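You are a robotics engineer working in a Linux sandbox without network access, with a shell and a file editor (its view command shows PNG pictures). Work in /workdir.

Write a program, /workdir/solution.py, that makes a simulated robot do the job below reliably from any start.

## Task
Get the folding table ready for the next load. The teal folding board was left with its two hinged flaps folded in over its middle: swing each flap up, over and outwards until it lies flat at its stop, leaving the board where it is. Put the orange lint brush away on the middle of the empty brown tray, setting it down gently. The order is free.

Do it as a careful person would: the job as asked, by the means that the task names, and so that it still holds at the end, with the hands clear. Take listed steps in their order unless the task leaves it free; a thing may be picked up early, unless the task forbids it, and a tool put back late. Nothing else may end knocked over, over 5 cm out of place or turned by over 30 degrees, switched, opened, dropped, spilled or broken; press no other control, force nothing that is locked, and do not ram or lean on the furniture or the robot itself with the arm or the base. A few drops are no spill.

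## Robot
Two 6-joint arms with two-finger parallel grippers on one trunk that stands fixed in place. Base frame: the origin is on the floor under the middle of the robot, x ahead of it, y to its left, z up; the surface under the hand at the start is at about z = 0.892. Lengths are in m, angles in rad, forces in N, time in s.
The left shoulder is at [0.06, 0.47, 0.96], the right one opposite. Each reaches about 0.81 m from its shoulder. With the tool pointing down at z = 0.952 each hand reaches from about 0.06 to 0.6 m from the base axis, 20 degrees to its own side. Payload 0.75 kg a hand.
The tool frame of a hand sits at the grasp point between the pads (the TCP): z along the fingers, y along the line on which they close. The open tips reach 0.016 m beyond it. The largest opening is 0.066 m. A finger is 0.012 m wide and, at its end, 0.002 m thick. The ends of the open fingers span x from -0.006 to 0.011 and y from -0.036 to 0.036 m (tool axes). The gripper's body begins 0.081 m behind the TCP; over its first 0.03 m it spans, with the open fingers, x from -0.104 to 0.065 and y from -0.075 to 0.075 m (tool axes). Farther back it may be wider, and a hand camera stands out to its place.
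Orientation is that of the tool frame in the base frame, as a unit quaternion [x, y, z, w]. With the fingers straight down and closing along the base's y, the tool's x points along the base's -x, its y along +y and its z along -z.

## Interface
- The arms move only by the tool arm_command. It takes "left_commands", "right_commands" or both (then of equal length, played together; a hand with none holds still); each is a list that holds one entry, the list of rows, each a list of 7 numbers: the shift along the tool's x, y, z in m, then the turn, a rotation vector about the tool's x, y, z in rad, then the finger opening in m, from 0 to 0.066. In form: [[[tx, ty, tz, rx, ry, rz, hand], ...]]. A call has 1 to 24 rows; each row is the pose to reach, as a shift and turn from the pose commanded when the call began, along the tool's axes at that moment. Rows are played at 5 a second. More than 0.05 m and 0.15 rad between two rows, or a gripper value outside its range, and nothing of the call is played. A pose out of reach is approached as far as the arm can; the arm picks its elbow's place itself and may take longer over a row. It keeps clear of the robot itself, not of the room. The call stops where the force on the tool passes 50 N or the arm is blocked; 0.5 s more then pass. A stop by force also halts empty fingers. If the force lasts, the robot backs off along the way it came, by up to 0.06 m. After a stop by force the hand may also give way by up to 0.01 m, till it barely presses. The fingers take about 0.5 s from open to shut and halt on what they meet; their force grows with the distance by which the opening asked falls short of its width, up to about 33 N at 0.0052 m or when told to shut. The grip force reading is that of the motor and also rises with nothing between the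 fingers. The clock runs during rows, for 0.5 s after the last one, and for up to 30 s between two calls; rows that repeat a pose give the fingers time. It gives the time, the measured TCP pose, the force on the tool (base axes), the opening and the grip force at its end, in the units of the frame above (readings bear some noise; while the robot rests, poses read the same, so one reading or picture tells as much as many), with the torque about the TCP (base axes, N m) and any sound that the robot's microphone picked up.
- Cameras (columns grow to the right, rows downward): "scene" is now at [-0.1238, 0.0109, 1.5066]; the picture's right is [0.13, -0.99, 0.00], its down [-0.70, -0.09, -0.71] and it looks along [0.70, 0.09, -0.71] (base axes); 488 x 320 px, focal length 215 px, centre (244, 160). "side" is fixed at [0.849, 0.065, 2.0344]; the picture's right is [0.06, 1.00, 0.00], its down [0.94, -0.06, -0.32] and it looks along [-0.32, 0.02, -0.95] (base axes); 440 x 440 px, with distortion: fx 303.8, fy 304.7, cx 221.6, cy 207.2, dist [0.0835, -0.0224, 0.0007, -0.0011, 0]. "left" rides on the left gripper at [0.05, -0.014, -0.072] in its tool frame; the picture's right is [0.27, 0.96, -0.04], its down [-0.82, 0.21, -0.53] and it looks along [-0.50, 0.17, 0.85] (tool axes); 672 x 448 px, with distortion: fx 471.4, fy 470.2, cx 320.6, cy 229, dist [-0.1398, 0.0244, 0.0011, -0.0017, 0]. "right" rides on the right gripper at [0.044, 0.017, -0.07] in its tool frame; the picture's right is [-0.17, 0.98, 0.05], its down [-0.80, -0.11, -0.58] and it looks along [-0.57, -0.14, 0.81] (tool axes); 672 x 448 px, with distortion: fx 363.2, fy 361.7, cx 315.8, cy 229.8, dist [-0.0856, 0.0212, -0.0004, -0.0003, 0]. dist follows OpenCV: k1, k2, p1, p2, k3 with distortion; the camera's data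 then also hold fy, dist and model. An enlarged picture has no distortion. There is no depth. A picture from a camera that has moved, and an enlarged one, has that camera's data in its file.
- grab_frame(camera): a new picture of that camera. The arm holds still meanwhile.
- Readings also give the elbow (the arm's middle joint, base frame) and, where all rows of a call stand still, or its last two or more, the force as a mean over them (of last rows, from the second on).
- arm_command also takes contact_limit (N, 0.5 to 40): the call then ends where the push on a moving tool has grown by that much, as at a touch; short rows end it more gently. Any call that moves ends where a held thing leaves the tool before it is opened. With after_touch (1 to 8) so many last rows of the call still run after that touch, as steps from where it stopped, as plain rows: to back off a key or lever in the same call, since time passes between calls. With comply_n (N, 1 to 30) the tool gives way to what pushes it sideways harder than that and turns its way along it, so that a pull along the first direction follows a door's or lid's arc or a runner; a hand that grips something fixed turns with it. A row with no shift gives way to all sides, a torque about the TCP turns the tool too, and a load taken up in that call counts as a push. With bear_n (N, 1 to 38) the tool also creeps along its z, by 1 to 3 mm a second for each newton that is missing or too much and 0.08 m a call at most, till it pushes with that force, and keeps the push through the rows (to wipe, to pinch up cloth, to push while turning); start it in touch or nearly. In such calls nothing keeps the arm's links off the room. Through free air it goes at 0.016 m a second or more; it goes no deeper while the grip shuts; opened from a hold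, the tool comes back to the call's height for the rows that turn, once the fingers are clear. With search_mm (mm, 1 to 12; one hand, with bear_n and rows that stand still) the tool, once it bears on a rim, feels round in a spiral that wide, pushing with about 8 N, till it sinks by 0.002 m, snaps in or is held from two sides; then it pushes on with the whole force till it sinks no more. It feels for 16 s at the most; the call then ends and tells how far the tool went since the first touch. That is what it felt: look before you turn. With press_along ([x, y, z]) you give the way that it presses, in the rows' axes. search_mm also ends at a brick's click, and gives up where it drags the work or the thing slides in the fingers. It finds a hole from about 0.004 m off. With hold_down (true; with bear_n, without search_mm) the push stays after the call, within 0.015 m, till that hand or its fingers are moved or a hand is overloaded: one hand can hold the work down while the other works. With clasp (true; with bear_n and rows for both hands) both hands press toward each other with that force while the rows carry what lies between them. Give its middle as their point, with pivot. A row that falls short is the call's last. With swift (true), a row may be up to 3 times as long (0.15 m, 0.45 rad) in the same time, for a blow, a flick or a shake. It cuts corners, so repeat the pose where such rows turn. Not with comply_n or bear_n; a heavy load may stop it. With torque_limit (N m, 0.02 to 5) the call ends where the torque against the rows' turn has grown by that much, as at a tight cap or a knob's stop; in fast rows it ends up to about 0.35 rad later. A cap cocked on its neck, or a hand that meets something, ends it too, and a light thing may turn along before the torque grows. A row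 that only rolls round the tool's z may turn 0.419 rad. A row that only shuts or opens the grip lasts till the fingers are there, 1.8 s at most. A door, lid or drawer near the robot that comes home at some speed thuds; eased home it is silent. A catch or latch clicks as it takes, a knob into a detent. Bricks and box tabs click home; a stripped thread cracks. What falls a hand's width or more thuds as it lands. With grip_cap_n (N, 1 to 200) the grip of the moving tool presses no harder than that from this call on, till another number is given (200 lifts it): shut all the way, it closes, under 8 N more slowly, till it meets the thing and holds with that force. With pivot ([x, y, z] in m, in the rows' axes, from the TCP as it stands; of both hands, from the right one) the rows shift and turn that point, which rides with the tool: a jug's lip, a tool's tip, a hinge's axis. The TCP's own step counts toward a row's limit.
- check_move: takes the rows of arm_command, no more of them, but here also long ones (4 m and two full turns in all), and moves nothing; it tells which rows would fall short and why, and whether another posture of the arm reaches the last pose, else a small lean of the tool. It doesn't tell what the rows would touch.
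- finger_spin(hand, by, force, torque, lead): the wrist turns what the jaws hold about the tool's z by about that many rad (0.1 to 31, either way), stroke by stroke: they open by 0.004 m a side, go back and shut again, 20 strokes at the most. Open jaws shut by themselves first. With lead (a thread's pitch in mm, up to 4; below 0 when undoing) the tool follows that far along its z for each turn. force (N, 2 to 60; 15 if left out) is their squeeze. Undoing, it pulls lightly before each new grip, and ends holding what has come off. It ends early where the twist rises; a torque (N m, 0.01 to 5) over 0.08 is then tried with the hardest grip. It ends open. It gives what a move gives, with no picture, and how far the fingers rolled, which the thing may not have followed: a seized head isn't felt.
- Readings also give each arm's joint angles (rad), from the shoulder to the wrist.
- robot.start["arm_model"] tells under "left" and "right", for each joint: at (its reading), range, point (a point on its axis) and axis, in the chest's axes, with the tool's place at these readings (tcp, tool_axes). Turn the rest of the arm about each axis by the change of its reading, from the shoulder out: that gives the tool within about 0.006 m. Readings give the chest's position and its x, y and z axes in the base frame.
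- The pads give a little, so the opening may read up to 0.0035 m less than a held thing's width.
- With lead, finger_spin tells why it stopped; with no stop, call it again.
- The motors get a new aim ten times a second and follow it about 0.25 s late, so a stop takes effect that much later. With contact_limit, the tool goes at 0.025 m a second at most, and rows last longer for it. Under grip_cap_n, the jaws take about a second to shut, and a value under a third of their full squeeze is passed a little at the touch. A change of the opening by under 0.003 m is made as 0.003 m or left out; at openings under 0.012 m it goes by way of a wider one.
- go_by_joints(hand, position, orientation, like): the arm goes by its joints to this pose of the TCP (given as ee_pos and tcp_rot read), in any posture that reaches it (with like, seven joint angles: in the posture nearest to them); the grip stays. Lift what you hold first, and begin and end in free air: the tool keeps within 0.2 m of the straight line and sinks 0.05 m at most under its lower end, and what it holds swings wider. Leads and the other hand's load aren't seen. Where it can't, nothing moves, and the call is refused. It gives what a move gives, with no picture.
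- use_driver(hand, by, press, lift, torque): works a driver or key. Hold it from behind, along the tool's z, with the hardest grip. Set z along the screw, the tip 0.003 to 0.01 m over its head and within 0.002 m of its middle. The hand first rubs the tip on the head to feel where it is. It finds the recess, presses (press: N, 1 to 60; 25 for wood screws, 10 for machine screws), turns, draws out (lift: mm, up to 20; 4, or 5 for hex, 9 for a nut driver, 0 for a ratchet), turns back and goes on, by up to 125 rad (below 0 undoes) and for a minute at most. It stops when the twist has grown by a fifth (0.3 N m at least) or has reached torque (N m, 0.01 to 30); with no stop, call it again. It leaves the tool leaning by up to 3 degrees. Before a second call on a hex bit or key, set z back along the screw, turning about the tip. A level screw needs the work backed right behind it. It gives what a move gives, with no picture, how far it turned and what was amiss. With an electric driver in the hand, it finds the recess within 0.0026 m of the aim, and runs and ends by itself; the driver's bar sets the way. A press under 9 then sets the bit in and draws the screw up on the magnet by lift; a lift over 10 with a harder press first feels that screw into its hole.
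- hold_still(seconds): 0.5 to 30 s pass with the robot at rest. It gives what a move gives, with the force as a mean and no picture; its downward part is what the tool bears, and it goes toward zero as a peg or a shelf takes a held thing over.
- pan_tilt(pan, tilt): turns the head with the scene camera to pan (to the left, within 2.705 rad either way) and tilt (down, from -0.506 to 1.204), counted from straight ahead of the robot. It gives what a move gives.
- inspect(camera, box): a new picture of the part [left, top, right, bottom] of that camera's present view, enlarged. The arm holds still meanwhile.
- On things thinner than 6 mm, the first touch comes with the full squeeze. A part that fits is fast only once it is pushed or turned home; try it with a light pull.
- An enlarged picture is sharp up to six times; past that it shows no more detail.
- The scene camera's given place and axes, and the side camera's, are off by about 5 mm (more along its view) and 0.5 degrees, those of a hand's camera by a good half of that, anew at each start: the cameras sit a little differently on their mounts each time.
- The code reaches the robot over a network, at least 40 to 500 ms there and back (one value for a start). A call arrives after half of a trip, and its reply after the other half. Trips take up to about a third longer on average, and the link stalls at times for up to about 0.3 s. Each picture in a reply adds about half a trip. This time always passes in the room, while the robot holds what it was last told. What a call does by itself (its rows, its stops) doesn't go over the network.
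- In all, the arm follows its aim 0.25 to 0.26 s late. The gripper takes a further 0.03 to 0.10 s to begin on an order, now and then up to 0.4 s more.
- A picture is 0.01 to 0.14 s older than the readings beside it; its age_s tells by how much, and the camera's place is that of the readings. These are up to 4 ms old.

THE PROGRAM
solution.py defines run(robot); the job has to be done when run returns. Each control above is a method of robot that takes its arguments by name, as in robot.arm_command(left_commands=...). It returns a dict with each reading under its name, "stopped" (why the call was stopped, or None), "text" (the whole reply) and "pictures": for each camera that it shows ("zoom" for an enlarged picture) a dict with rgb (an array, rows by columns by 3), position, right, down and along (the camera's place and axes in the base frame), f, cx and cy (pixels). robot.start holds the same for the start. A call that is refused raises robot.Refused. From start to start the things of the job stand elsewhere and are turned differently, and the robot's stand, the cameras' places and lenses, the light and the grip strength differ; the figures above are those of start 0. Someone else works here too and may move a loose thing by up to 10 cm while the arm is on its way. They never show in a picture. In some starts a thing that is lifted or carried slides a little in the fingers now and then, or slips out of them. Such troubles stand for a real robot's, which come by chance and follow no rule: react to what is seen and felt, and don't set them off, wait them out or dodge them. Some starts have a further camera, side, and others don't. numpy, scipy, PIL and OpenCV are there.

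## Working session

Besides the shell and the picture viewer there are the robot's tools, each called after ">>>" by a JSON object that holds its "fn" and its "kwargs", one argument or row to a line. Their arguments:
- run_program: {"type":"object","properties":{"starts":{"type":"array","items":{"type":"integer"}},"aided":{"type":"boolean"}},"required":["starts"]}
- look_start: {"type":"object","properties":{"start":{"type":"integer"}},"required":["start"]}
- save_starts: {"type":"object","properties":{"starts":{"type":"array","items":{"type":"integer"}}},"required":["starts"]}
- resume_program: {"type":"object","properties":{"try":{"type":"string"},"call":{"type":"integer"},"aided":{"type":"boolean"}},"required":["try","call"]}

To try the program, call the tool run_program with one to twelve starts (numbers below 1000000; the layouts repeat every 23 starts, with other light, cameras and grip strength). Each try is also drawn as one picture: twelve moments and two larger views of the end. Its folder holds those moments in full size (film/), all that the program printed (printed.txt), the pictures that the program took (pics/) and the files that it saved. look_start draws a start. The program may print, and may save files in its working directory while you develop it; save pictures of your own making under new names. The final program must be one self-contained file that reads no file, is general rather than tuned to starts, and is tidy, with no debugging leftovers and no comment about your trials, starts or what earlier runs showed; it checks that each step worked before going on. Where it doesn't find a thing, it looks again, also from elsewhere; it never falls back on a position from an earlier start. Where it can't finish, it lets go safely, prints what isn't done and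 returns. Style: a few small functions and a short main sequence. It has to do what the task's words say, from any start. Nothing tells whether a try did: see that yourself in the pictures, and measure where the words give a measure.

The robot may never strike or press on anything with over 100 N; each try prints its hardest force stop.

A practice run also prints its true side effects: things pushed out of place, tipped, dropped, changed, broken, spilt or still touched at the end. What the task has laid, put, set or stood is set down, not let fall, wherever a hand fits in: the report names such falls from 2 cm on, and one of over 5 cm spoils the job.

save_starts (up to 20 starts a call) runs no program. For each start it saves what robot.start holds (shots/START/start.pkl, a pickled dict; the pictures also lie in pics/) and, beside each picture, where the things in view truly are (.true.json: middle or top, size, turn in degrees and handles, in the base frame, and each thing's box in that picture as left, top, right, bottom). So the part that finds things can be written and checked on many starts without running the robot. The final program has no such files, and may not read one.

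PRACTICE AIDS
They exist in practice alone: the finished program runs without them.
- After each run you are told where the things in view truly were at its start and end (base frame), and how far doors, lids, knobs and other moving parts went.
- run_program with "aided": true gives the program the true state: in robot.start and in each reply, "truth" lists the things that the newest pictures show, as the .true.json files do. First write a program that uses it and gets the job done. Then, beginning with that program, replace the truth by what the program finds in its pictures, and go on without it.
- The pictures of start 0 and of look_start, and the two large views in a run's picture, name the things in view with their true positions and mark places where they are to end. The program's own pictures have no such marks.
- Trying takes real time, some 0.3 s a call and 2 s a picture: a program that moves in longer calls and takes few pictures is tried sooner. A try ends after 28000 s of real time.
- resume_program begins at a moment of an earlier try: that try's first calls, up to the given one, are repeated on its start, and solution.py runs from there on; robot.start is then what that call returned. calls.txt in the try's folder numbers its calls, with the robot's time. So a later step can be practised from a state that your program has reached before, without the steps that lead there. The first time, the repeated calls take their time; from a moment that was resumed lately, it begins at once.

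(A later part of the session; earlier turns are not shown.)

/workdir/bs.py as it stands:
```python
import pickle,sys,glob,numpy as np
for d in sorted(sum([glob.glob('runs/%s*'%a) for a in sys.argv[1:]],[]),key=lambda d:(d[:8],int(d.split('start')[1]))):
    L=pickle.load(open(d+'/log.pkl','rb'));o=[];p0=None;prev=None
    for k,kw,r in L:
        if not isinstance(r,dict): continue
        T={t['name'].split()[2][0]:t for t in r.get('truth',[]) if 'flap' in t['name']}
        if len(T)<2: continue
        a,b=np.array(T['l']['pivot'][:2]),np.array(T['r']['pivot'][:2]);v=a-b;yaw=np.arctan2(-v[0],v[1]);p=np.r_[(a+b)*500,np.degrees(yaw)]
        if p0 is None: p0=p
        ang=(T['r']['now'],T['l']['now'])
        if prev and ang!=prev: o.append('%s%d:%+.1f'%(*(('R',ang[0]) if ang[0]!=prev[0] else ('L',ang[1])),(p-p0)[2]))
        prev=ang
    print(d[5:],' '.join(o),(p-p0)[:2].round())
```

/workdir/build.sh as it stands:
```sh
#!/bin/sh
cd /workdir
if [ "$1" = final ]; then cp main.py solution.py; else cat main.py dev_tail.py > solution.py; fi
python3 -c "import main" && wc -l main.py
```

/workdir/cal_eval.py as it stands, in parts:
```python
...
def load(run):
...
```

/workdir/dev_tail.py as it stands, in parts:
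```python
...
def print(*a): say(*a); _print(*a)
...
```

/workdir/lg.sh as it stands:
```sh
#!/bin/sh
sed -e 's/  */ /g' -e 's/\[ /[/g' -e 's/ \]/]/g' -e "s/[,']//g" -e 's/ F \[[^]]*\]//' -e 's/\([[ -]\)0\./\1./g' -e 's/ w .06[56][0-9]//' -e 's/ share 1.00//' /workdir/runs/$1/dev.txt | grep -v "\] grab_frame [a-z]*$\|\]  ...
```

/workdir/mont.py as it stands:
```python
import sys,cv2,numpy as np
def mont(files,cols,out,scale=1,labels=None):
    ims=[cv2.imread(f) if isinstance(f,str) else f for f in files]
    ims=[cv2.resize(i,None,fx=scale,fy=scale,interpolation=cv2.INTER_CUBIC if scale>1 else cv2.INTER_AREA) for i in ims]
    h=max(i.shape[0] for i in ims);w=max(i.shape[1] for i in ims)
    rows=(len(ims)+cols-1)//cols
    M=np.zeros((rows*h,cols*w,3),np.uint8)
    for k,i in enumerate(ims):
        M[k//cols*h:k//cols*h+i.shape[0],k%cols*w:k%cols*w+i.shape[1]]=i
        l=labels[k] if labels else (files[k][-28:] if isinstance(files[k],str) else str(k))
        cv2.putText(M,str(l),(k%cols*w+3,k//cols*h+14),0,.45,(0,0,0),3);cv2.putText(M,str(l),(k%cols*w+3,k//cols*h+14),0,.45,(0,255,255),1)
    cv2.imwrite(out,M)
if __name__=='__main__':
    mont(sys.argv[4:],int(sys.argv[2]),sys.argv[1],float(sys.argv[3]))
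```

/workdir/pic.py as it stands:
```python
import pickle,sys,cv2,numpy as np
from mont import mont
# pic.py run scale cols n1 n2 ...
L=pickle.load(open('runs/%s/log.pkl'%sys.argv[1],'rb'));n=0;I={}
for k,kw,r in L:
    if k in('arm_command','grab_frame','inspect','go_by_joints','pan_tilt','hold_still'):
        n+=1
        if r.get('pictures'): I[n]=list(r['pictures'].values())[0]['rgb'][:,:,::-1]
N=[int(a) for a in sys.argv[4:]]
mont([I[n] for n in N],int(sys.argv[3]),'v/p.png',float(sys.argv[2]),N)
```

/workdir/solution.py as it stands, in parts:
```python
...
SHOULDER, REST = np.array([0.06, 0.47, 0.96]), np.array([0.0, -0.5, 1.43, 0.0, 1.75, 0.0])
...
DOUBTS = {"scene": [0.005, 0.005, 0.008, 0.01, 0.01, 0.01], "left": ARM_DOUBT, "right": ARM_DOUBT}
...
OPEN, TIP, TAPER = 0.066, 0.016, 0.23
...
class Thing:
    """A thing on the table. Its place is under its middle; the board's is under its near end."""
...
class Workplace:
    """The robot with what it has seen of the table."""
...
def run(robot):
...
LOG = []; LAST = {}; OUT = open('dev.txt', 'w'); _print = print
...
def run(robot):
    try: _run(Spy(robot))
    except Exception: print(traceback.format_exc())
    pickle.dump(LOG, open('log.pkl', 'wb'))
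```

>>> {"fn": "run_program", "kwargs": {
  "starts": [17,14,0,9,10,3],
  "aided": true
}}

```text
start 17: the program ran to its end; ended at 283 s after 149 calls; force stops 0; side effects: none; picture: runs/015_start17/film.png
truly, at the start (base frame, m): folding board right flap middle [0.814, -0.004, 0.881], turned to 140.8 degrees (shut 0.0, open 160.0); folding board left flap middle [0.821, 0.056, 0.866], turned to 160.0 degrees (shut 0.0, open 160.0); lint brush middle [0.516, 0.093, 0.847], turned -3.0 degrees; amenity tray middle [0.386, -0.266, 0.836], turned 62.0 degrees; sock pair middle [0.468, 0.228, 0.838]; sock pair middle [0.488, 0.368, 0.838]; room key card middle [0.546, -0.235, 0.83], turned -105.0 degrees
truly, at the end (base frame, m): folding board right flap middle [0.814, -0.101, 0.832], turned to -0.0 degrees (shut 0.0, open 160.0); folding board left flap middle [0.851, 0.165, 0.832], turned to -0.0 degrees (shut 0.0, open 160.0); lint brush middle [0.387, -0.262, 0.852], turned 62.0 degrees; amenity tray middle [0.386, -0.266, 0.836], turned 62.0 degrees
truly, parts that move: folding board right flap turns from 0 (shut) to 160 (open) degrees: 140.8 at the start, -0 to 140.8 on the way, -0 at the end; folding board left flap turns from 0 (shut) to 160 (open) degrees: 160 at the start, -0 to 160 on the way, -0 at the end
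Trouble: the brush is no longer where it was.
   [123] t=223.4 arm_command ['heard: thud']
   [141] t=275.3 arm_command ['heard: thud']

start 14: the program ran to its end; ended at 275 s after 114 calls; force stops 0; side effects: none; picture: runs/015_start14/film.png
truly, at the start (base frame, m): folding board right flap middle [0.799, 0.021, 0.861], turned to 140.8 degrees (shut 0.0, open 160.0); folding board left flap middle [0.799, 0.084, 0.844], turned to 160.0 degrees (shut 0.0, open 160.0); lint brush middle [0.395, 0.011, 0.824], turned -158.0 degrees; amenity tray middle [0.401, -0.274, 0.813], turned -162.0 degrees; sock pair middle [0.439, 0.214, 0.815]; sock pair middle [0.444, 0.352, 0.815]; room key card middle [0.585, -0.167, 0.807], turned -125.0 degrees; dosing cup middle [0.704, -0.169, 0.838], turned 39.0 degrees; room key card middle [0.59, -0.376, 0.807], turned -108.0 degrees
truly, at the end (base frame, m): folding board right flap middle [0.811, -0.083, 0.81], turned to -0.0 degrees (shut 0.0, open 160.0); folding board left flap middle [0.807, 0.196, 0.81], turned to -0.0 degrees (shut 0.0, open 160.0); lint brush middle [0.403, -0.273, 0.828], turned -162.0 degrees; amenity tray middle [0.401, -0.274, 0.813], turned -162.0 degrees
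truly, parts that move: folding board right flap turns from 0 (shut) to 160 (open) degrees: 140.8 at the start, -0 to 140.8 on the way, -0 at the end; folding board left flap turns from 0 (shut) to 160 (open) degrees: 160 at the start, -0 to 160 on the way, -0 at the end
   [88] t=205.9 arm_command ['heard: thud']
   [106] t=263.6 arm_command ['heard: thud']

start 0: the program ran to its end; ended at 238 s after 113 calls; force stops 0; side effects: none; picture: runs/015_start0/film.png
truly, at the start (base frame, m): folding board right flap middle [0.839, 0.339, 0.948], turned to 140.8 degrees (shut 0.0, open 160.0); folding board left flap middle [0.837, 0.404, 0.931], turned to 160.0 degrees (shut 0.0, open 160.0); lint brush middle [0.512, 0.216, 0.911], turned -95.0 degrees; amenity tray middle [0.409, -0.02, 0.899], turned 145.0 degrees; sock pair middle [0.435, 0.536, 0.901]; sock pair middle [0.436, 0.688, 0.901]; laundry token middle [0.64, -0.359, 0.897], turned 103.0 degrees
truly, at the end (base frame, m): folding board right flap middle [0.845, 0.229, 0.895], turned to -0.0 degrees (shut 0.0, open 160.0); folding board left flap middle [0.835, 0.519, 0.895], turned to -0.0 degrees (shut 0.0, open 160.0); lint brush middle [0.405, -0.021, 0.916], turned -35.0 degrees; amenity tray middle [0.408, -0.02, 0.899], turned 145.0 degrees; sock pair middle [0.419, 0.532, 0.901]; sock pair middle [0.436, 0.688, 0.901]
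truly, parts that move: folding board right flap turns from 0 (shut) to 160 (open) degrees: 140.8 at the start, -0 to 140.8 on the way, -0 at the end; folding board left flap turns from 0 (shut) to 160 (open) degrees: 160 at the start, -0 to 160 on the way, -0 at the end
   [103] t=223.3 arm_command ['heard: thud']
   [105] t=228.8 arm_command ['heard: thud']

start 9: the program ran to its end; ended at 280 s after 137 calls; force stops 0; side effects: none; picture: runs/015_start9/film.png
truly, at the start (base frame, m): folding board right flap middle [0.829, 0.035, 0.934], turned to 140.8 degrees (shut 0.0, open 160.0); folding board left flap middle [0.833, 0.105, 0.916], turned to 160.0 degrees (shut 0.0, open 160.0); lint brush middle [0.371, -0.16, 0.892], turned 8.0 degrees; amenity tray middle [0.367, -0.339, 0.881], turned -96.0 degrees; sock pair middle [0.445, 0.262, 0.883]; room key card middle [0.566, -0.214, 0.874], turned -89.0 degrees; room key card middle [0.556, -0.375, 0.874], turned -128.0 degrees; sock pair middle [0.457, 0.412, 0.883]
truly, at the end (base frame, m): folding board right flap middle [0.834, -0.08, 0.878], turned to -0.0 degrees (shut 0.0, open 160.0); folding board left flap middle [0.847, 0.229, 0.878], turned to -0.0 degrees (shut 0.0, open 160.0); lint brush middle [0.372, -0.34, 0.896], turned 84.0 degrees; amenity tray middle [0.367, -0.339, 0.881], turned -96.0 degrees; sock pair middle [0.457, 0.412, 0.883]; sock pair middle [0.429, 0.259, 0.883]
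truly, parts that move: folding board right flap turns from 0 (shut) to 160 (open) degrees: 140.8 at the start, -0 to 140.8 on the way, -0 at the end; folding board left flap turns from 0 (shut) to 160 (open) degrees: 160 at the start, -0 to 160 on the way, -0 at the end
Trouble: the brush is no longer where it was.
   [111] t=218.1 arm_command ['heard: thud']
   [129] t=271.3 arm_command ['heard: thud']

start 10: the program ran to its end; ended at 247 s after 117 calls; force stops 0; side effects: none; picture: runs/015_start10/film.png
truly, at the start (base frame, m): folding board right flap middle [0.822, 0.11, 0.865], turned to 140.8 degrees (shut 0.0, open 160.0); folding board left flap middle [0.822, 0.175, 0.848], turned to 160.0 degrees (shut 0.0, open 160.0); lint brush middle [0.423, 0.089, 0.826], turned 39.0 degrees; amenity tray middle [0.466, -0.192, 0.815], turned 10.0 degrees; sock pair middle [0.457, 0.3, 0.817]; room key card middle [0.644, -0.167, 0.809], turned -100.0 degrees; sock pair middle [0.46, 0.439, 0.817]; room key card middle [0.65, -0.267, 0.809], turned -107.0 degrees; dosing cup middle [0.729, -0.051, 0.842], turned 145.0 degrees
truly, at the end (base frame, m): folding board right flap middle [0.835, 0.0, 0.812], turned to -0.0 degrees (shut 0.0, open 160.0); folding board left flap middle [0.834, 0.29, 0.812], turned to -0.0 degrees (shut 0.0, open 160.0); lint brush middle [0.472, -0.189, 0.83], turned 11.0 degrees; amenity tray middle [0.468, -0.191, 0.815], turned 10.0 degrees
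truly, parts that move: folding board right flap turns from 0 (shut) to 160 (open) degrees: 140.8 at the start, -0 to 140.8 on the way, -0 at the end; folding board left flap turns from 0 (shut) to 160 (open) degrees: 160 at the start, -0 to 160 on the way, -0 at the end
Trouble: the cup cannot be slid farther aside.
Trouble: the cup cannot be slid farther aside.
   [90] t=182.1 arm_command ['heard: thud']
   [109] t=239.8 arm_command ['heard: thud']

start 3: the program ran to its end; ended at 194 s after 99 calls; force stops 0; side effects: none; picture: runs/015_start3/film.png
truly, at the start (base frame, m): folding board right flap middle [0.804, -0.463, 0.985], turned to 140.8 degrees (shut 0.0, open 160.0); folding board left flap middle [0.809, -0.391, 0.967], turned to 160.0 degrees (shut 0.0, open 160.0); lint brush middle [0.406, -0.514, 0.941], turned -128.0 degrees; amenity tray middle [0.416, -0.763, 0.93], turned -104.0 degrees; sock pair middle [0.411, -0.217, 0.933]; face cloth middle [0.49, 0.205, 0.926], its own corners [[0.643, 0.065, 0.926], [0.632, 0.342, 0.926], [0.35, 0.337, 0.929], [0.361, 0.06, 0.926]], 100% lying open; sock pair middle [0.428, -0.061, 0.933]
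truly, at the end (base frame, m): folding board right flap middle [0.799, -0.576, 0.927], turned to -0.0 degrees (shut 0.0, open 160.0); folding board left flap middle [0.825, -0.259, 0.927], turned to -0.0 degrees (shut 0.0, open 160.0); lint brush middle [0.421, -0.766, 0.945], turned -104.0 degrees; amenity tray middle [0.416, -0.763, 0.93], turned -104.0 degrees; sock pair middle [0.406, -0.218, 0.933]
truly, parts that move: folding board right flap turns from 0 (shut) to 160 (open) degrees: 140.8 at the start, -0 to 140.8 on the way, -0 at the end; folding board left flap turns from 0 (shut) to 160 (open) degrees: 160 at the start, -0 to 160 on the way, -0 at the end
```

```bash
cd /workdir && python3 sm.py 015; python3 bs.py 015; grep -h "ROOM\|nudge" runs/015_start{0,9,10}/dev.txt | cut -c1-200
```

```text
015_start0 F38 cal ['0.99'] board [ 3. -4.] 0.3deg brush [-3. -1.] sock:16mm/0 cup:18mm/7 beaker:4mm/-1 | r:l+1/e:3.4 l:l-1/E:6.5 | tl | fails 1 [('board', 0.76)]
015_start3 F32 cal ['0.97'] board [5. 3.] 0.0deg brush [ 5. -3.] sock:5mm/0 sock:8mm/0 | r:r+1/e:3.8 l:r-1/s:6.3 | tr | fails 1 [('tray', 0.76)]
015_start9 F42 cal ['0.91'] board [ 9. -2.] 0.7deg brush [ 5. -1.] sock:16mm/0 cup:40mm/1 | r:l+1/^:2.2 r:r+1/e:2.0 l:l-1/E:9.2 | tr tr | fails 1 
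015_start10 F42 cal ['0.99'] board [12. -3.] 0.0deg brush [4. 2.] sock:20mm/0 cup:45mm/8 | r:l+1/E:7.5 l:l+1/E:10.6 | tr | fails 1 
015_start14 F37 cal ['0.99'] board [10. -2.] 1.4deg brush [2. 1.] sock:13mm/0 beaker:21mm/-7 | r:l+1/^:2.2 r:r-1/e:2.6 l:l-1/E:11.0 | tr | fails 1 
015_start17 F39 cal ['0.98'] board [15.  1.] -1.2deg brush [1. 4.] | r:l+1/^:3.3 r:r-1/e:2.2 l:l-1/e:10.8 | tr sl tr tr | fails 2 [('board', 0.76), ('board', 0.71)]
015_start0 R124:+0.0 R93:+0.0 R52:+0.0 R23:+0.0 R9:+0.0 R9:+0.0 R9:+0.0 R8:+0.0 R8:+0.0 R0:+0.0 L8:+0.7 L0:+0.3 [ 2. -4.]
015_start3 R125:+0.0 R94:+0.0 R55:+0.0 R23:-0.6 R6:-1.3 R0:-1.3 L144:-1.3 L113:-1.3 L76:-1.3 L44:-1.0 L10:-0.6 L1:-0.3 L0:+0.0 [5. 3.]
015_start9 R126:+0.0 R96:+0.0 R95:+0.0 R73:+0.0 R43:+0.0 R10:+0.3 R5:+0.3 R0:+0.3 L146:+0.3 L113:+0.3 L80:+0.3 L44:+0.3 L14:+0.3 L11:+0.7 L0:+0.7 [ 9. -2.]
015_start10 R126:+0.0 R94:+0.0 R54:+0.0 R17:-0.0 R8:-0.0 R0:+0.0 L145:+0.0 L112:+0.0 L75:+0.0 L45:+0.0 L13:+0.0 L13:+0.0 L0:+0.0 [12. -3.]
015_start14 R128:+0.0 R98:+0.0 R97:+0.0 R72:+0.0 R47:+0.0 R12:+0.4 R7:+0.4 R0:+0.4 L144:-0.0 L115:-0.0 L87:-0.0 L44:-0.0 L14:+0.4 L9:+1.1 L0:+1.4 [10. -2.]
015_start17 R127:+0.0 R98:+0.4 R98:+0.4 R79:+0.4 R42:+0.4 R13:-0.0 R9:-1.2 R0:-0.8 L148:-1.5 L117:-1.5 L88:-1.5 L47:-1.9 L12:-1.5 L6:-1.2 L0:-1.2 [14.  0.]
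PLAN nudge cup [0.7428 0.1514 0.8904] yaw 0.0 size 0.0487 intr 0.0147 left [0.7416 0.2085 0.9387] [0.7407 0.1846 0.9387] len 0.009 [ -2. 126. -90.] [[-0.494   1.0503  0.524   0.5481  0.7577 -2.2717]]
ROOM False cup [0.7428 0.1514 0.8904] yaw 0.0 size 0.0487 intr 0.0147
ROOM True cup [0.7509 0.1377 0.8904] yaw 0.0 size 0.0502 intr 0.0017
PLAN nudge cup [ 0.7254 -0.1273  0.8762] yaw 0.0 size 0.0493 intr 0.0334 right [ 0.6969 -0.0774  0.9245] [ 0.72   -0.1238  0.9245] len 0.037 [ 26. 126. -90.] [[ 0.4888  1.0052  0.6598 -0.0417  0.5363 
ROOM False cup [ 0.7254 -0.1273  0.8762] yaw 0.0 size 0.0493 intr 0.0334
ROOM True cup [ 0.7493 -0.1574  0.8762] yaw 0.0 size 0.0490 intr 0.0041
PLAN nudge cup [ 0.7238 -0.055   0.8084] yaw 0.0 size 0.0480 intr 0.0362 right [ 0.6833 -0.0169  0.8612] [ 0.7135 -0.0616  0.8612] len 0.039 [ 34. 119. -90.] [[ 0.5478  1.2013  0.5507  0.1265  0.3318 
ROOM False cup [ 0.7238 -0.055   0.8084] yaw 0.0 size 0.0480 intr 0.0362
```

View /workdir/runs/015_start9/film.png

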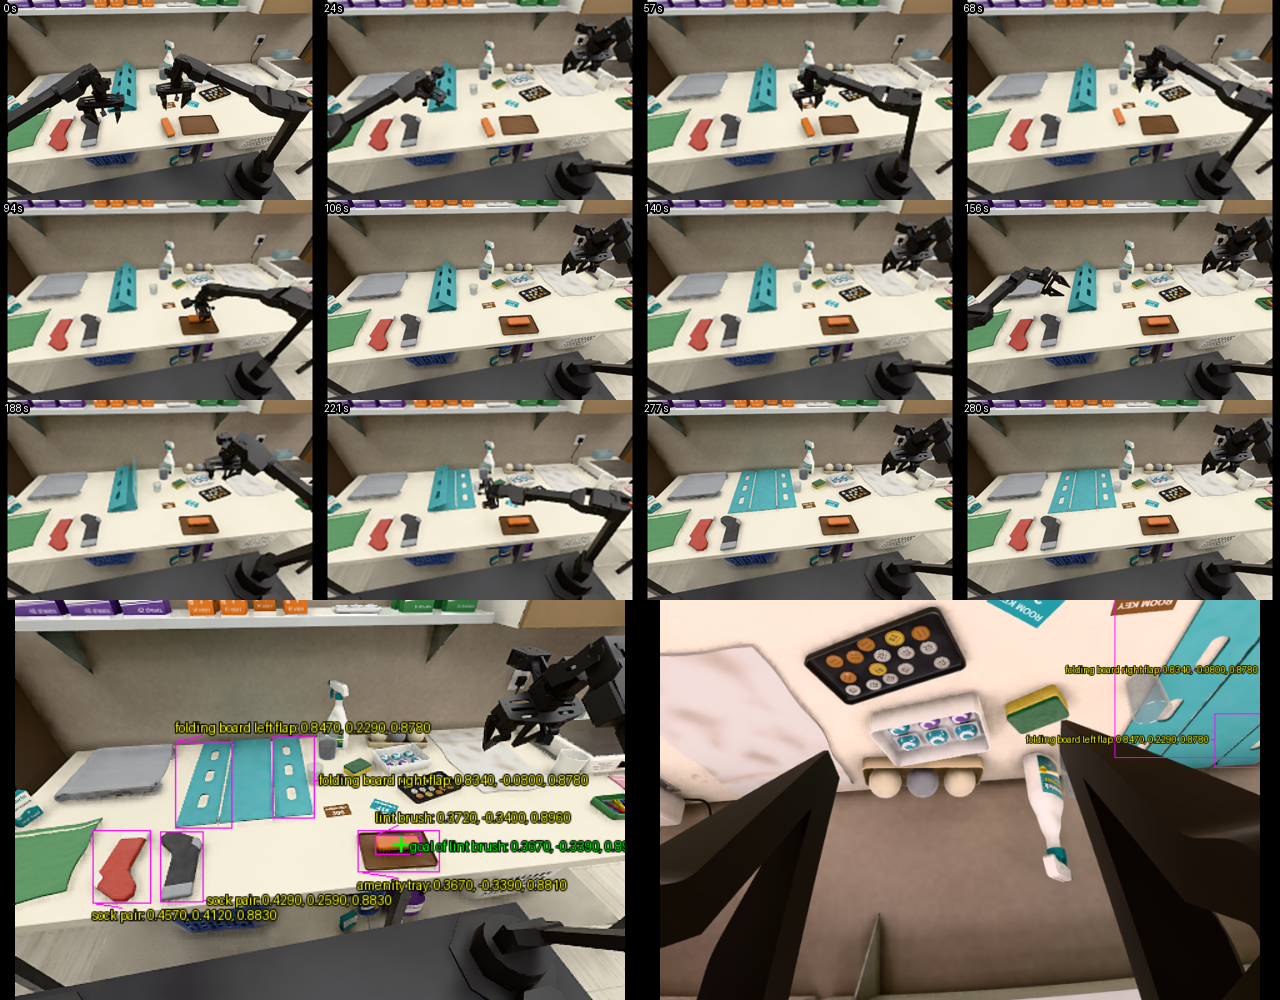

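```bash
cd /workdir && ./lg.sh 015_start0 | sed -n '/ROOM True/,$p' | cut -c1-200 | head -50; ./lg.sh 015_start10 | sed -n '/PLAN nudge/,/PLAN swing left/p' | cut -c1-200
```

```text
ROOM True cup [.7509 .1377 .8904] yaw .0 size .0502 intr .0017
 match board [.5938 .3704 .8904] yaw .9 size .1686 flaps 160.3 141.6 cost .4
 match board [.5916 .3724 .8904] yaw .8 size .1680 flaps 160.8 139.9 cost 1.5
PLAN swing right l+1/e:3.4 l+1/E:3.8 l+1/s:5.9 l-1/e:7.5 yaw/dip -81/40 -64/57 -35/69 16/57 22/46 22/46 open 54
 [76] t=149 l [.595 .443 1.112] err [-.9 1.4 -.3]
 [77] t=151 l [.595 .443 1.062] err [1.4 2.4 -3.5]
 match board [.593 .3702 .8904] yaw .9 size .1685 flaps 160.5 141.5 cost .4
 match board [.5917 .3723 .8904] yaw .9 size .1681 flaps 160.7 140.0 cost 1.2
 [80] t=155 l [.603 .398 1.003] err [.1 .4 2.5] w .0295
 [81] t=158 l [.607 .376 .985] err [.3 -.2 -.5] w .0295
 [82] t=161 l [.616 .341 1.007] err [.7 1.7 -3.6] w .0173 (right (124.6 [.84 .295]))
 [83] t=164 l [.604 .281 1.013] err [.7 .6 -.2] w .0234 (right (93.5 [.84 .295]))
 [84] t=168 l [.603 .228 .991] err [-1.5 -1.9 -3.3] w .0295 (right (52.7 [.84 .295]))
 [85] t=170 l [.606 .197 .946] err [-.1 -3.5 .4] w .0378 (right (23.3 [.84 .295]))
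 [86] t=173 l [.617 .193 .922] err [-1.9 -5. 2.5] w .0536 (right (9.7 [.84 .295]))
 [87] t=176 l [.59 .182 .922] err [.8 1.9 1.7] w .0536
 [88] t=179 l [.517 .202 1.068] err [-.2 .6 -2.8] w .0637
 match board [.5944 .372 .8904] yaw 1.3 size .1658 flaps 157.2 6.1 cost 5.5
 match board [.5918 .372 .8904] yaw .9 size .1678 flaps 160.0 10.4 cost 22.1 share .91
PLAN swing left l-1/E:6.5 l-1/e:6.5 l-1/s:7.5 l+1/E:7.9 yaw/dip 68/34 68/40 45/63 -7/69 -24/52 -18/46 -18/46 open 52
 [93] t=198 l [.57 .283 1.059] err [-.3 -1.4 -1.] w .0637
 [94] t=199 l [.578 .277 1.013] err [-.2 -2.9 -.1] w .0637
 match board [.5914 .3712 .8904] yaw 1.5 size .1658 flaps 159.8 10.2 cost 25.3 share .81
 match board [.5932 .3721 .8904] yaw .9 size .1675 flaps 160.0 9.9 cost 76.0 share .76
 [97] t=204 l [.596 .323 .959] err [-.9 -.7 -3.3] w .0371
 [98] t=206 l [.606 .352 .949] err [-.2 -1.5 -2.5] w .0371
 [99] t=209 l [.616 .376 .979] err [-.4 -2.1 -4.1] w .0176 (right (9.6 [.84 .295])) (left (146.1 [.836 .461]))
 [100] t=213 l [.614 .422 1.017] err [.6 -1.3 -3.3] w .0176 (right (9.3 [.84 .295])) (left (114.2 [.836 .461]))
 [101] t=216 l [.6 .483 1.011] err [.1 -.2 -1.8] w .0205 (right (8.9 [.84 .295])) (left (81.8 [.836 .461]))
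 [102] t=220 l [.598 .531 .978] err [.2 1.6 -.4] w .0295 (right (8.2 [.84 .295])) (left (43.7 [.836 .461]))
 [103] t=223.3 arm_command [heard: thud]
 [103] t=223 l [.604 .551 .929] err [-1.2 5.4 -1.5] w .0436 (right (-.0 [.84 .294])) (left (13.1 [.836 .459]))
 [104] t=225 l [.611 .552 .921] err [-1.1 7.8 .] w .0504 (right (-.0 [.843 .291])) (left (8.1 [.837 .457])) (dosing ([.742 .138 .93] 121.0 0))
 [105] t=228.8 arm_command [heard: thud]
 [105] t=229 l [.584 .561 .921] err [.2 -.6 1.3] w .0529 (left (-.0 [.838 .457]))
 [106] t=232 l [.492 .551 1.037] err [-.3 .9 -.3]
 match board [.5958 .3668 .8904] yaw 1.9 size .1675 flaps -1.5 -1.4 cost 3.7 share .99
 match board [.594 .3665 .8904] yaw 1.5 size .1681 flaps -1.0 -.6 cost 26.0 share .90
 match tray [.4155 -.022 .8904] yaw -35.0 size .2203 cost .3
 match tray [.4152 -.0221 .8904] yaw -35.0 size .2198 cost 4.7 share .98
 match brush [.4155 -.0241 .8948] yaw -34.8 size .1276 cost .2
 match brush [.4121 -.0236 .8948] yaw -35.2 size .1296 cost 3.0 share .99
PLAN nudge cup [.7238 -.055 .8084] yaw .0 size .0480 intr .0362 right [.6833 -.0169 .8612] [.7135 -.0616 .8612] len .039 [34. 119. -90.] [[.5478 1.2013 .5507 .1265 .3318 -1.7135]]
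 [62] t=113 r [.625 -.056 1.] err [-1.1 -.4 .2] w .0000
 [63] t=115 r [.647 -.041 .886] err [-.8 1.1 -.6] w .0000
 [64] t=118 r [.683 -.017 .861] err [-.6 -.9 -1.1] w .0000
 [66] t=125 r [.714 -.062 .861] err [-.2 .1 -4.2] w .0000 (dosing ([.739 -.059 .842] 148.0 0)) (dosing ([.757 -.075 .842] 153.0 0))
 [67] t=128 r [.683 -.017 .861] err [-1.1 -2. -2.5] w .0000
ROOM False cup [.7238 -.055 .8084] yaw .0 size .0480 intr .0362
 [68] t=133 r [.613 -.072 1.013] err [-.6 -.2 -2.9]
 match board [.5671 .1443 .8084] yaw -.3 size .1658 flaps 159.2 141.2 cost .3
 match board [.5656 .1444 .8084] yaw -.3 size .1661 flaps 159.5 140.9 cost 1.4
Trouble: the cup cannot be slid farther aside.
 match board [.5672 .1443 .8084] yaw -.3 size .1659 flaps 159.2 141.2 cost .3
 match board [.5656 .1444 .8084] yaw -.3 size .1661 flaps 159.5 140.9 cost 1.4
Trouble: the cup cannot be slid farther aside.
 match board [.5672 .1443 .8084] yaw -.3 size .1659 flaps 159.2 141.2 cost .3
 match board [.5656 .1444 .8084] yaw -.3 size .1661 flaps 159.5 140.9 cost 1.3
PLAN swing right l+1/E:7.5 l+1/e:9.7 l+1/^:1.9 l-1/^:4.5 yaw/dip -86/40 -68/57 -34/57 -11/46 -17/46 -23/46 open 56
 [79] t=153 l [.577 .217 1.027] err [.3 1.5 -.3]
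 [80] t=154 l [.577 .217 .977] err [.3 .2 -.2]
 match board [.5665 .1443 .8084] yaw -.3 size .1660 flaps 159.2 141.2 cost .3
 match board [.5655 .1444 .8084] yaw -.3 size .1662 flaps 159.6 140.9 cost 1.2
 [83] t=158 l [.58 .171 .918] err [1. .9 -.6] w .0291
 [84] t=160 l [.582 .149 .9] err [.5 1. -.7] w .0291
 [85] t=164 l [.59 .114 .923] err [.7 1.9 -4.] w .0185 (right (126.4 [.823 .066]))
 [86] t=168 l [.583 .057 .944] err [. .7 .4] w .0246 (right (94.3 [.823 .066]))
 [87] t=171 l [.576 .02 .879] err [-1.6 -1.3 -1.7] w .0336 (right (54.6 [.823 .066]))
 [88] t=174 l [.587 .001 .849] err [-5.2 -3.6 -3.6] w .0521 (right (17.4 [.823 .066])) (left (160.0 [.822 .232])) (dosing ([.757 -.082 .842] 155.0 0))
 [89] t=178 l [.587 -.011 .84] err [-6.3 -6.5 -1.4] w .0526 (right (8.4 [.826 .068])) (left (160.0 [.825 .234])) (dosing ([.757 -.083 .842] 155.0 0))
 [90] t=182.1 arm_command [heard: thud]
 [90] t=182 l [.56 .001 .84] err [-.2 -.4 -.8] w .0526 (right (-.0 [.826 .069]))
 [91] t=185 l [.499 .043 1.] err [-.9 -2.4 .1]
 match board [.5697 .1479 .8084] yaw -.7 size .1646 flaps 155.1 .3 cost 1.4
 match board [.5685 .148 .8084] yaw -.5 size .1658 flaps 159.7 -.2 cost 1.3
PLAN swing left l+1/E:10.6 l-1/E:11.4 l+1/e:11.8 l-1/s:12.1 yaw/dip 23/34 35/29 23/40 18/46 6/46 18/46 35/46 open 60
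```

```bash
cd /workdir && python3 pic.py 015_start0 1.0 2 91 109; python3 - <<'E'
import pickle
L=pickle.load(open('/workdir/runs/015_start0/log.pkl','rb'));p=None
for k,kw,r in L:
    if isinstance(r,dict):
        for t in r.get('truth',[]):
            if 'beaker' in t['name'] and t['centre']!=p: p=t['centre'];print(r['t'],t)
E
```

```text
62.6 {'name': 'detergent beaker', 'centre': [0.895, 0.14, 0.951], 'size': [0.091, 0.089, 0.119], 'yaw': 79.0, 'tilt': 0, 'foot_top_z': [0.892, 1.011]}
172.8 {'name': 'detergent beaker', 'centre': [0.895, 0.136, 0.951], 'size': [0.091, 0.089, 0.119], 'yaw': 78.0, 'tilt': 0, 'foot_top_z': [0.892, 1.011]}
```

View /workdir/v/p.png

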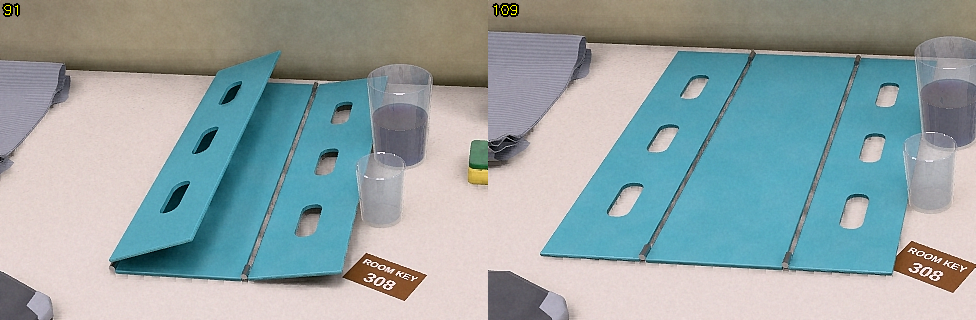

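```bash
cd /workdir && cat > res.py <<'E'
# res.py RUN 'code run with work': dev build that resumes with that run's calibration
import pickle,sys,numpy as np,subprocess
L=pickle.load(open('runs/%s/log.pkl'%sys.argv[1],'rb'));_,err,b=[e for e in L if e[0]=='cal'][-1]
subprocess.run(['./build.sh'])
body='\n'.join('    '+l for l in sys.argv[2].split('\n'))
open('solution.py','a').write(f'''
def _run(robot):
    robot.start = dict(robot.hold_still(seconds=0.5)); robot.start['pictures'] = {{c: list(robot.grab_frame(camera=c)['pictures'].values())[0] for c in DOUBTS}}
    work = Workplace(robot); work.errors = {{k: np.array(v) for k, v in {({k:v.tolist() for k,v in err.items()})}.items()}}
    work.known['board'] = Thing('board', np.array({b['place'].tolist()}), {b['yaw']}, {b['size']}); work.table = work.known['board'].place[2]; LOG.append(('cal', work.errors, work.known['board'].__dict__))
    for s, a in work.arms.items(): a.offsets = work.errors[s][3:]; a.command = np.r_[REST, OPEN]; a.resting = True
{body}
''')
E
python3 res.py 015_start0 "work.find('brush');work.find('board');press(work,'right');clear_hands(work);work.find('board')"; sed -n 86,92p runs/015_start0/calls.txt | cut -c1-100
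```

```text
859 main.py
86 172.8 s arm_command
87 176.3 s arm_command
88 178.8 s arm_command
89 180.7 s go_by_joints
90 180.9 s grab_frame
91 181.8 s inspect
92 192.6 s arm_command
```

>>> {"fn": "resume_program", "kwargs": {
  "try": "015_start0",
  "call": 89,
  "aided": true
}}

```text
start 0: the program ran to its end; ended at 211 s after 20 calls; force stops 0; side effects: none; picture: runs/016_start0/film.png
truly, at the start (base frame, m): folding board right flap middle [0.839, 0.339, 0.948], turned to 140.8 degrees (shut 0.0, open 160.0); folding board left flap middle [0.837, 0.404, 0.931], turned to 160.0 degrees (shut 0.0, open 160.0); lint brush middle [0.512, 0.216, 0.911], turned -95.0 degrees; amenity tray middle [0.409, -0.02, 0.899], turned 145.0 degrees; sock pair middle [0.435, 0.536, 0.901]; sock pair middle [0.436, 0.688, 0.901]; laundry token middle [0.64, -0.359, 0.897], turned 103.0 degrees
truly, at the end (base frame, m): folding board right flap middle [0.841, 0.232, 0.895], turned to -0.0 degrees (shut 0.0, open 160.0); folding board left flap middle [0.837, 0.404, 0.931], turned to 160.0 degrees (shut 0.0, open 160.0); lint brush middle [0.405, -0.021, 0.916], turned -35.0 degrees; amenity tray middle [0.408, -0.02, 0.899], turned 145.0 degrees; sock pair middle [0.435, 0.536, 0.901]; sock pair middle [0.436, 0.688, 0.901]
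truly, parts that move: folding board right flap turns from 0 (shut) to 160 (open) degrees: 140.8 at the start, -0 to 140.8 on the way, -0 at the end; folding board left flap turns from 0 (shut) to 160 (open) degrees: 160 at the start, 160 to 160 on the way, 160 at the end
   [14] t=202.1 arm_command ['heard: thud']
```

```bash
cd /workdir && ./lg.sh 016_start0 | cut -c1-200; python3 rec.py 016_start0 right 10 17 2>&1 | tail -9
```

```text
 [2] grab_frame scene (right (9.7 [.84 .295])) (left (160.0 [.836 .461])) (lint ([.405 -.021 .916] -35.0 0)) (amenity ([.408 -.02 .899] 145.0 0))
 match brush [.4204 -.0245 .8904] yaw -35.2 size .1256 cost .4
 match brush [.416 -.0238 .8904] yaw -35.2 size .1303 cost 3.2
 match board [.5942 .3717 .8904] yaw 1.3 size .1658 flaps 157.1 6.5 cost 5.4
 match board [.5918 .3721 .8904] yaw .9 size .1678 flaps 160.0 10.3 cost 23.5 share .91
PLAN swing right l+1/E:3.9 l+1/e:4.0 l-1/E:4.4 l-1/e:4.8 yaw/dip -7/46 5/46 open 66
 [10] t=196 l [.616 .191 1.02] err [-1.1 -.8 .1] w .0479 (dosing ([.741 .141 .93] 122.0 0))
 [11] t=198 l [.616 .191 .965] err [-.5 -.8 2.] w .0479
 [12] t=200 l [.616 .191 .957] err [-.8 -1.1 1.5] w .0479
 [13] t=201 l [.616 .191 .948] err [-.1 -.7 2.1] w .0479
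 [14] t=202.1 arm_command [heard: thud]
 [14] t=202 l [.616 .191 .94] err [-.1 -.3 1.1] w .0479 (right (-.0 [.84 .295]))
 [15] t=203 l [.616 .191 .931] err [.3 -1.3 .4] w .0479
 [16] t=204 l [.616 .191 .923] err [.3 -1.2 4.6] w .0479
 [17] t=207 l [.533 .218 1.069] err [-.9 .7 -.3]
 match board [.5932 .3716 .8904] yaw 1.2 size .1662 flaps 156.7 -1.0 cost 4.8 share .99
 match board [.5913 .372 .8904] yaw 1.0 size .1678 flaps 160.1 -.5 cost 29.3 share .89
cal [591.7 372.4 890.4] 168.15307857245455
10 9.7 w47.9 [ 51.    5.1 111.8] [ 35.7   1.3 127.1] [16.8  8.1 78.4] [ 1.5  4.4 93.7] [-18.  13.  -4.]
11 9.7 w47.9 [51.6 14.1 59.5] [36.3 10.3 74.8] [17.5 17.  26. ] [ 2.1 13.2 41.3] [ 3. -3.  6.]
12 9.7 w47.9 [51.3 15.2 50.6] [35.9 11.5 66. ] [17.1 18.2 17.2] [ 1.7 14.5 32.5] [ 3. -4.  6.]
13 9.7 w47.9 [52.  16.9 43. ] [36.6 13.3 58.3] [17.8 19.9  9.5] [ 2.5 16.3 24.9] [ 3. -4.  6.]
14 -0.0 w47.9 [52.  24.7 50.4] [36.7 23.6 66.2] [17.7 22.1 17. ] [ 2.4 21.1 32.8] [ 2. -2.  7.]
15 -0.0 w47.9 [52.4 23.8 41.3] [37.1 22.7 57.1] [18.1 21.2  7.9] [ 2.8 20.2 23.7] [ 3. -3.  5.]
16 -0.0 w47.9 [52.4 23.8 37.1] [37.1 22.8 52.9] [18.3 21.2  3.7] [ 2.9 20.2 19.4] [ 1. -4. 10.]
17 -0.0 w65.9 [-25.8  57.1 186.9] [-42.6  57.3 201.2] [-68.2  49.5 137.1] [-85.   49.7 151.3] [ 14. -12.   2.]
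```

```bash
cd /workdir && ./build.sh
```

```text
859 main.py
```

>>> {"fn": "run_program", "kwargs": {
  "starts": [1,2,7,8,11,13,15,16],
  "aided": true
}}

```text
start 1: the program ran to its end; ended at 233 s after 114 calls; force stops 0; side effects: none; picture: runs/017_start1/film.png
truly, at the start (base frame, m): folding board right flap middle [0.815, 0.069, 0.852], turned to 140.8 degrees (shut 0.0, open 160.0); folding board left flap middle [0.813, 0.129, 0.837], turned to 160.0 degrees (shut 0.0, open 160.0); lint brush middle [0.442, -0.004, 0.819], turned 172.0 degrees; amenity tray middle [0.442, -0.182, 0.808], turned -172.0 degrees; sock pair middle [0.446, 0.243, 0.81]; sock pair middle [0.444, 0.381, 0.81]
truly, at the end (base frame, m): folding board right flap middle [0.825, -0.025, 0.804], turned to -0.0 degrees (shut 0.0, open 160.0); folding board left flap middle [0.818, 0.238, 0.804], turned to -0.0 degrees (shut 0.0, open 160.0); lint brush middle [0.444, -0.181, 0.823], turned -172.0 degrees; amenity tray middle [0.446, -0.179, 0.808], turned -172.0 degrees
truly, parts that move: folding board right flap turns from 0 (shut) to 160 (open) degrees: 140.8 at the start, -0 to 140.8 on the way, -0 at the end; folding board left flap turns from 0 (shut) to 160 (open) degrees: 160 at the start, -0 to 160 on the way, -0 at the end
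   [106] t=225.4 arm_command ['heard: thud']

start 2: the program ran to its end; ended at 224 s after 101 calls; force stops 0; side effects: none; picture: runs/017_start2/film.png
truly, at the start (base frame, m): folding board right flap middle [0.805, 0.154, 0.865], turned to 140.8 degrees (shut 0.0, open 160.0); folding board left flap middle [0.797, 0.217, 0.849], turned to 160.0 degrees (shut 0.0, open 160.0); lint brush middle [0.461, 0.042, 0.829], turned -86.0 degrees; amenity tray middle [0.501, -0.252, 0.818], turned -16.0 degrees; sock pair middle [0.418, 0.3, 0.819]; room key card middle [0.592, -0.114, 0.811], turned -131.0 degrees; sock pair middle [0.405, 0.439, 0.819]; room key card middle [0.673, -0.197, 0.811], turned -63.0 degrees; dosing cup middle [0.713, -0.069, 0.843], turned 73.0 degrees
truly, at the end (base frame, m): folding board right flap middle [0.833, 0.053, 0.814], turned to -0.0 degrees (shut 0.0, open 160.0); folding board left flap middle [0.798, 0.331, 0.814], turned to -0.0 degrees (shut 0.0, open 160.0); lint brush middle [0.506, -0.251, 0.833], turned 164.0 degrees; amenity tray middle [0.501, -0.252, 0.818], turned -16.0 degrees; sock pair middle [0.405, 0.439, 0.819]
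truly, parts that move: folding board right flap turns from 0 (shut) to 160 (open) degrees: 140.8 at the start, -0 to 140.8 on the way, -0 at the end; folding board left flap turns from 0 (shut) to 160 (open) degrees: 160 at the start, -0 to 160 on the way, -0 at the end
   [74] t=155.4 arm_command ['heard: thud']
   [93] t=214.0 arm_command ['heard: thud']

start 7: the program ran to its end; ended at 219 s after 114 calls; force stops 0; side effects: none; picture: runs/017_start7/film.png
truly, at the start (base frame, m): folding board right flap middle [0.772, 0.065, 0.89], turned to 140.8 degrees (shut 0.0, open 160.0); folding board left flap middle [0.771, 0.129, 0.874], turned to 160.0 degrees (shut 0.0, open 160.0); lint brush middle [0.369, -0.011, 0.851], turned 179.0 degrees; amenity tray middle [0.362, -0.243, 0.841], turned 129.0 degrees; sock pair middle [0.397, 0.255, 0.844]; sock pair middle [0.399, 0.397, 0.844]; room key card middle [0.568, -0.156, 0.835], turned -81.0 degrees; room key card middle [0.536, -0.31, 0.835], turned -92.0 degrees
truly, at the end (base frame, m): folding board right flap middle [0.776, -0.04, 0.838], turned to -0.0 degrees (shut 0.0, open 160.0); folding board left flap middle [0.771, 0.244, 0.838], turned to -0.0 degrees (shut 0.0, open 160.0); lint brush middle [0.37, -0.244, 0.855], turned 128.0 degrees; amenity tray middle [0.362, -0.243, 0.841], turned 129.0 degrees; sock pair middle [0.399, 0.397, 0.844]
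truly, parts that move: folding board right flap turns from 0 (shut) to 160 (open) degrees: 140.8 at the start, -0 to 140.8 on the way, -0 at the end; folding board left flap turns from 0 (shut) to 160 (open) degrees: 160 at the start, -0 to 160 on the way, -0 at the end
   [87] t=159.2 arm_command ['heard: thud']
   [106] t=211.8 arm_command ['heard: thud']

start 8: the program ran to its end; ended at 230 s after 114 calls; force stops 0; side effects: none; picture: runs/017_start8/film.png
truly, at the start (base frame, m): folding board right flap middle [0.836, 0.084, 0.863], turned to 140.8 degrees (shut 0.0, open 160.0); folding board left flap middle [0.831, 0.147, 0.846], turned to 160.0 degrees (shut 0.0, open 160.0); lint brush middle [0.451, 0.069, 0.825], turned 49.0 degrees; amenity tray middle [0.475, -0.246, 0.814], turned 108.0 degrees; sock pair middle [0.459, 0.246, 0.816]; sock pair middle [0.453, 0.384, 0.816]; room key card middle [0.616, -0.201, 0.808], turned -126.0 degrees
truly, at the end (base frame, m): folding board right flap middle [0.852, -0.02, 0.811], turned to -0.0 degrees (shut 0.0, open 160.0); folding board left flap middle [0.829, 0.262, 0.811], turned to -0.0 degrees (shut 0.0, open 160.0); lint brush middle [0.478, -0.244, 0.829], turned -72.0 degrees; amenity tray middle [0.475, -0.246, 0.814], turned 108.0 degrees
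truly, parts that move: folding board right flap turns from 0 (shut) to 160 (open) degrees: 140.8 at the start, -0 to 140.8 on the way, -0 at the end; folding board left flap turns from 0 (shut) to 160 (open) degrees: 160 at the start, -0 to 160 on the way, -0 at the end
   [106] t=221.5 arm_command ['heard: thud']

start 11: the program ran to its end; ended at 267 s after 125 calls; force stops 0; side effects: none; picture: runs/017_start11/film.png
truly, at the start (base frame, m): folding board right flap middle [0.827, 0.078, 0.932], turned to 140.8 degrees (shut 0.0, open 160.0); folding board left flap middle [0.828, 0.141, 0.916], turned to 160.0 degrees (shut 0.0, open 160.0); lint brush middle [0.513, 0.011, 0.895], turned -137.0 degrees; amenity tray middle [0.447, -0.231, 0.884], turned -88.0 degrees; sock pair middle [0.436, 0.289, 0.887]; sock pair middle [0.443, 0.439, 0.887]; room key card middle [0.573, -0.163, 0.878], turned -83.0 degrees
truly, at the end (base frame, m): folding board right flap middle [0.841, -0.026, 0.881], turned to -0.0 degrees (shut 0.0, open 160.0); folding board left flap middle [0.842, 0.253, 0.881], turned to -0.0 degrees (shut 0.0, open 160.0); lint brush middle [0.45, -0.23, 0.898], turned -89.0 degrees; amenity tray middle [0.447, -0.231, 0.884], turned -88.0 degrees; sock pair middle [0.443, 0.439, 0.887]; sock pair middle [0.436, 0.289, 0.887]
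truly, parts that move: folding board right flap turns from 0 (shut) to 160 (open) degrees: 140.8 at the start, -0 to 140.8 on the way, -0 at the end; folding board left flap turns from 0 (shut) to 160 (open) degrees: 160 at the start, -0 to 160 on the way, -0 at the end
Trouble: the brush is no longer where it was.
   [99] t=204.1 arm_command ['heard: thud']
   [117] t=257.3 arm_command ['heard: thud']

start 13: the program ran to its end; ended at 181 s after 100 calls; force stops 0; side effects: none; picture: runs/017_start13/film.png
truly, at the start (base frame, m): folding board right flap middle [0.805, 0.331, 0.967], turned to 140.8 degrees (shut 0.0, open 160.0); folding board left flap middle [0.804, 0.396, 0.95], turned to 160.0 degrees (shut 0.0, open 160.0); lint brush middle [0.406, 0.375, 0.93], turned -124.0 degrees; amenity tray middle [0.348, -0.047, 0.918], turned -94.0 degrees; sock pair middle [0.398, 0.533, 0.921]; sock pair middle [0.4, 0.687, 0.921]; laundry token middle [0.596, -0.378, 0.916], turned 101.0 degrees; laundry token middle [0.587, -0.321, 0.916], turned 107.0 degrees; laundry token middle [0.601, -0.347, 0.916], turned -112.0 degrees; laundry token middle [0.635, -0.38, 0.916], turned -44.0 degrees; dollar coin middle [0.593, -0.28, 0.916], turned 122.0 degrees; quarter coin middle [0.617, -0.311, 0.916], turned 137.0 degrees; coin tray middle [0.628, -0.311, 0.918], turned 91.0 degrees; dollar coin middle [0.64, -0.331, 0.916], turned -81.0 degrees; quarter coin middle [0.666, -0.39, 0.916], turned -155.0 degrees; laundry token middle [0.601, -0.244, 0.916], turned 179.0 degrees
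truly, at the end (base frame, m): folding board right flap middle [0.807, 0.226, 0.914], turned to -0.0 degrees (shut 0.0, open 160.0); folding board left flap middle [0.803, 0.513, 0.914], turned to -0.0 degrees (shut 0.0, open 160.0); lint brush middle [0.348, -0.049, 0.934], turned 86.0 degrees; amenity tray middle [0.348, -0.047, 0.918], turned -94.0 degrees; sock pair middle [0.388, 0.531, 0.921]; sock pair middle [0.4, 0.687, 0.921]; laundry token middle [0.596, -0.378, 0.916], turned 101.0 degrees
truly, parts that move: folding board right flap turns from 0 (shut) to 160 (open) degrees: 140.8 at the start, -0 to 140.8 on the way, -0 at the end; folding board left flap turns from 0 (shut) to 160 (open) degrees: 160 at the start, -0 to 160 on the way, -0 at the end
   [74] t=124.7 arm_command ['heard: thud']

start 15: the program ran to its end; ended at 197 s after 100 calls; force stops 0; side effects: none; picture: runs/017_start15/film.png
truly, at the start (base frame, m): folding board right flap middle [0.796, 0.099, 0.948], turned to 140.8 degrees (shut 0.0, open 160.0); folding board left flap middle [0.794, 0.167, 0.93], turned to 160.0 degrees (shut 0.0, open 160.0); lint brush middle [0.345, -0.009, 0.907], turned 109.0 degrees; amenity tray middle [0.348, -0.297, 0.896], turned 27.0 degrees; sock pair middle [0.392, 0.296, 0.899]; room key card middle [0.524, -0.205, 0.889], turned -145.0 degrees; sock pair middle [0.392, 0.448, 0.899]; dosing cup middle [0.651, -0.149, 0.923], turned 41.0 degrees; room key card middle [0.575, -0.289, 0.889], turned -51.0 degrees
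truly, at the end (base frame, m): folding board right flap middle [0.814, -0.009, 0.893], turned to -0.0 degrees (shut 0.0, open 160.0); folding board left flap middle [0.808, 0.293, 0.893], turned to -0.0 degrees (shut 0.0, open 160.0); lint brush middle [0.352, -0.296, 0.911], turned -153.0 degrees; amenity tray middle [0.348, -0.296, 0.896], turned 27.0 degrees; sock pair middle [0.392, 0.448, 0.899]; sock pair middle [0.382, 0.293, 0.899]; face cloth middle [0.425, 0.711, 0.892], its own corners [[0.587, 0.592, 0.892], [0.549, 0.858, 0.892], [0.277, 0.824, 0.894], [0.316, 0.558, 0.892]], 100% lying open
truly, parts that move: folding board right flap turns from 0 (shut) to 160 (open) degrees: 140.8 at the start, -0 to 140.8 on the way, -0 at the end; folding board left flap turns from 0 (shut) to 160 (open) degrees: 160 at the start, -0 to 160 on the way, -0 at the end
   [74] t=136.1 arm_command ['heard: thud']
   [92] t=189.1 arm_command ['heard: thud']

start 16: the program ran to its end; ended at 210 s after 101 calls; force stops 0; side effects: none; picture: runs/017_start16/film.png
truly, at the start (base frame, m): folding board right flap middle [0.744, 0.114, 0.839], turned to 140.8 degrees (shut 0.0, open 160.0); folding board left flap middle [0.739, 0.171, 0.824], turned to 160.0 degrees (shut 0.0, open 160.0); lint brush middle [0.344, 0.007, 0.807], turned 167.0 degrees; amenity tray middle [0.419, -0.269, 0.796], turned 169.0 degrees; sock pair middle [0.372, 0.267, 0.798]; sock pair middle [0.364, 0.403, 0.798]; room key card middle [0.52, -0.13, 0.79], turned -95.0 degrees
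truly, at the end (base frame, m): folding board right flap middle [0.756, 0.021, 0.793], turned to -0.0 degrees (shut 0.0, open 160.0); folding board left flap middle [0.734, 0.274, 0.793], turned to -0.0 degrees (shut 0.0, open 160.0); lint brush middle [0.421, -0.271, 0.81], turned 168.0 degrees; amenity tray middle [0.419, -0.269, 0.796], turned 169.0 degrees
truly, parts that move: folding board right flap turns from 0 (shut) to 160 (open) degrees: 140.8 at the start, -0 to 140.8 on the way, -0 at the end; folding board left flap turns from 0 (shut) to 160 (open) degrees: 160 at the start, -0 to 160 on the way, -0 at the end
   [74] t=143.8 arm_command ['heard: thud']
   [93] t=200.8 arm_command ['heard: thud']
```

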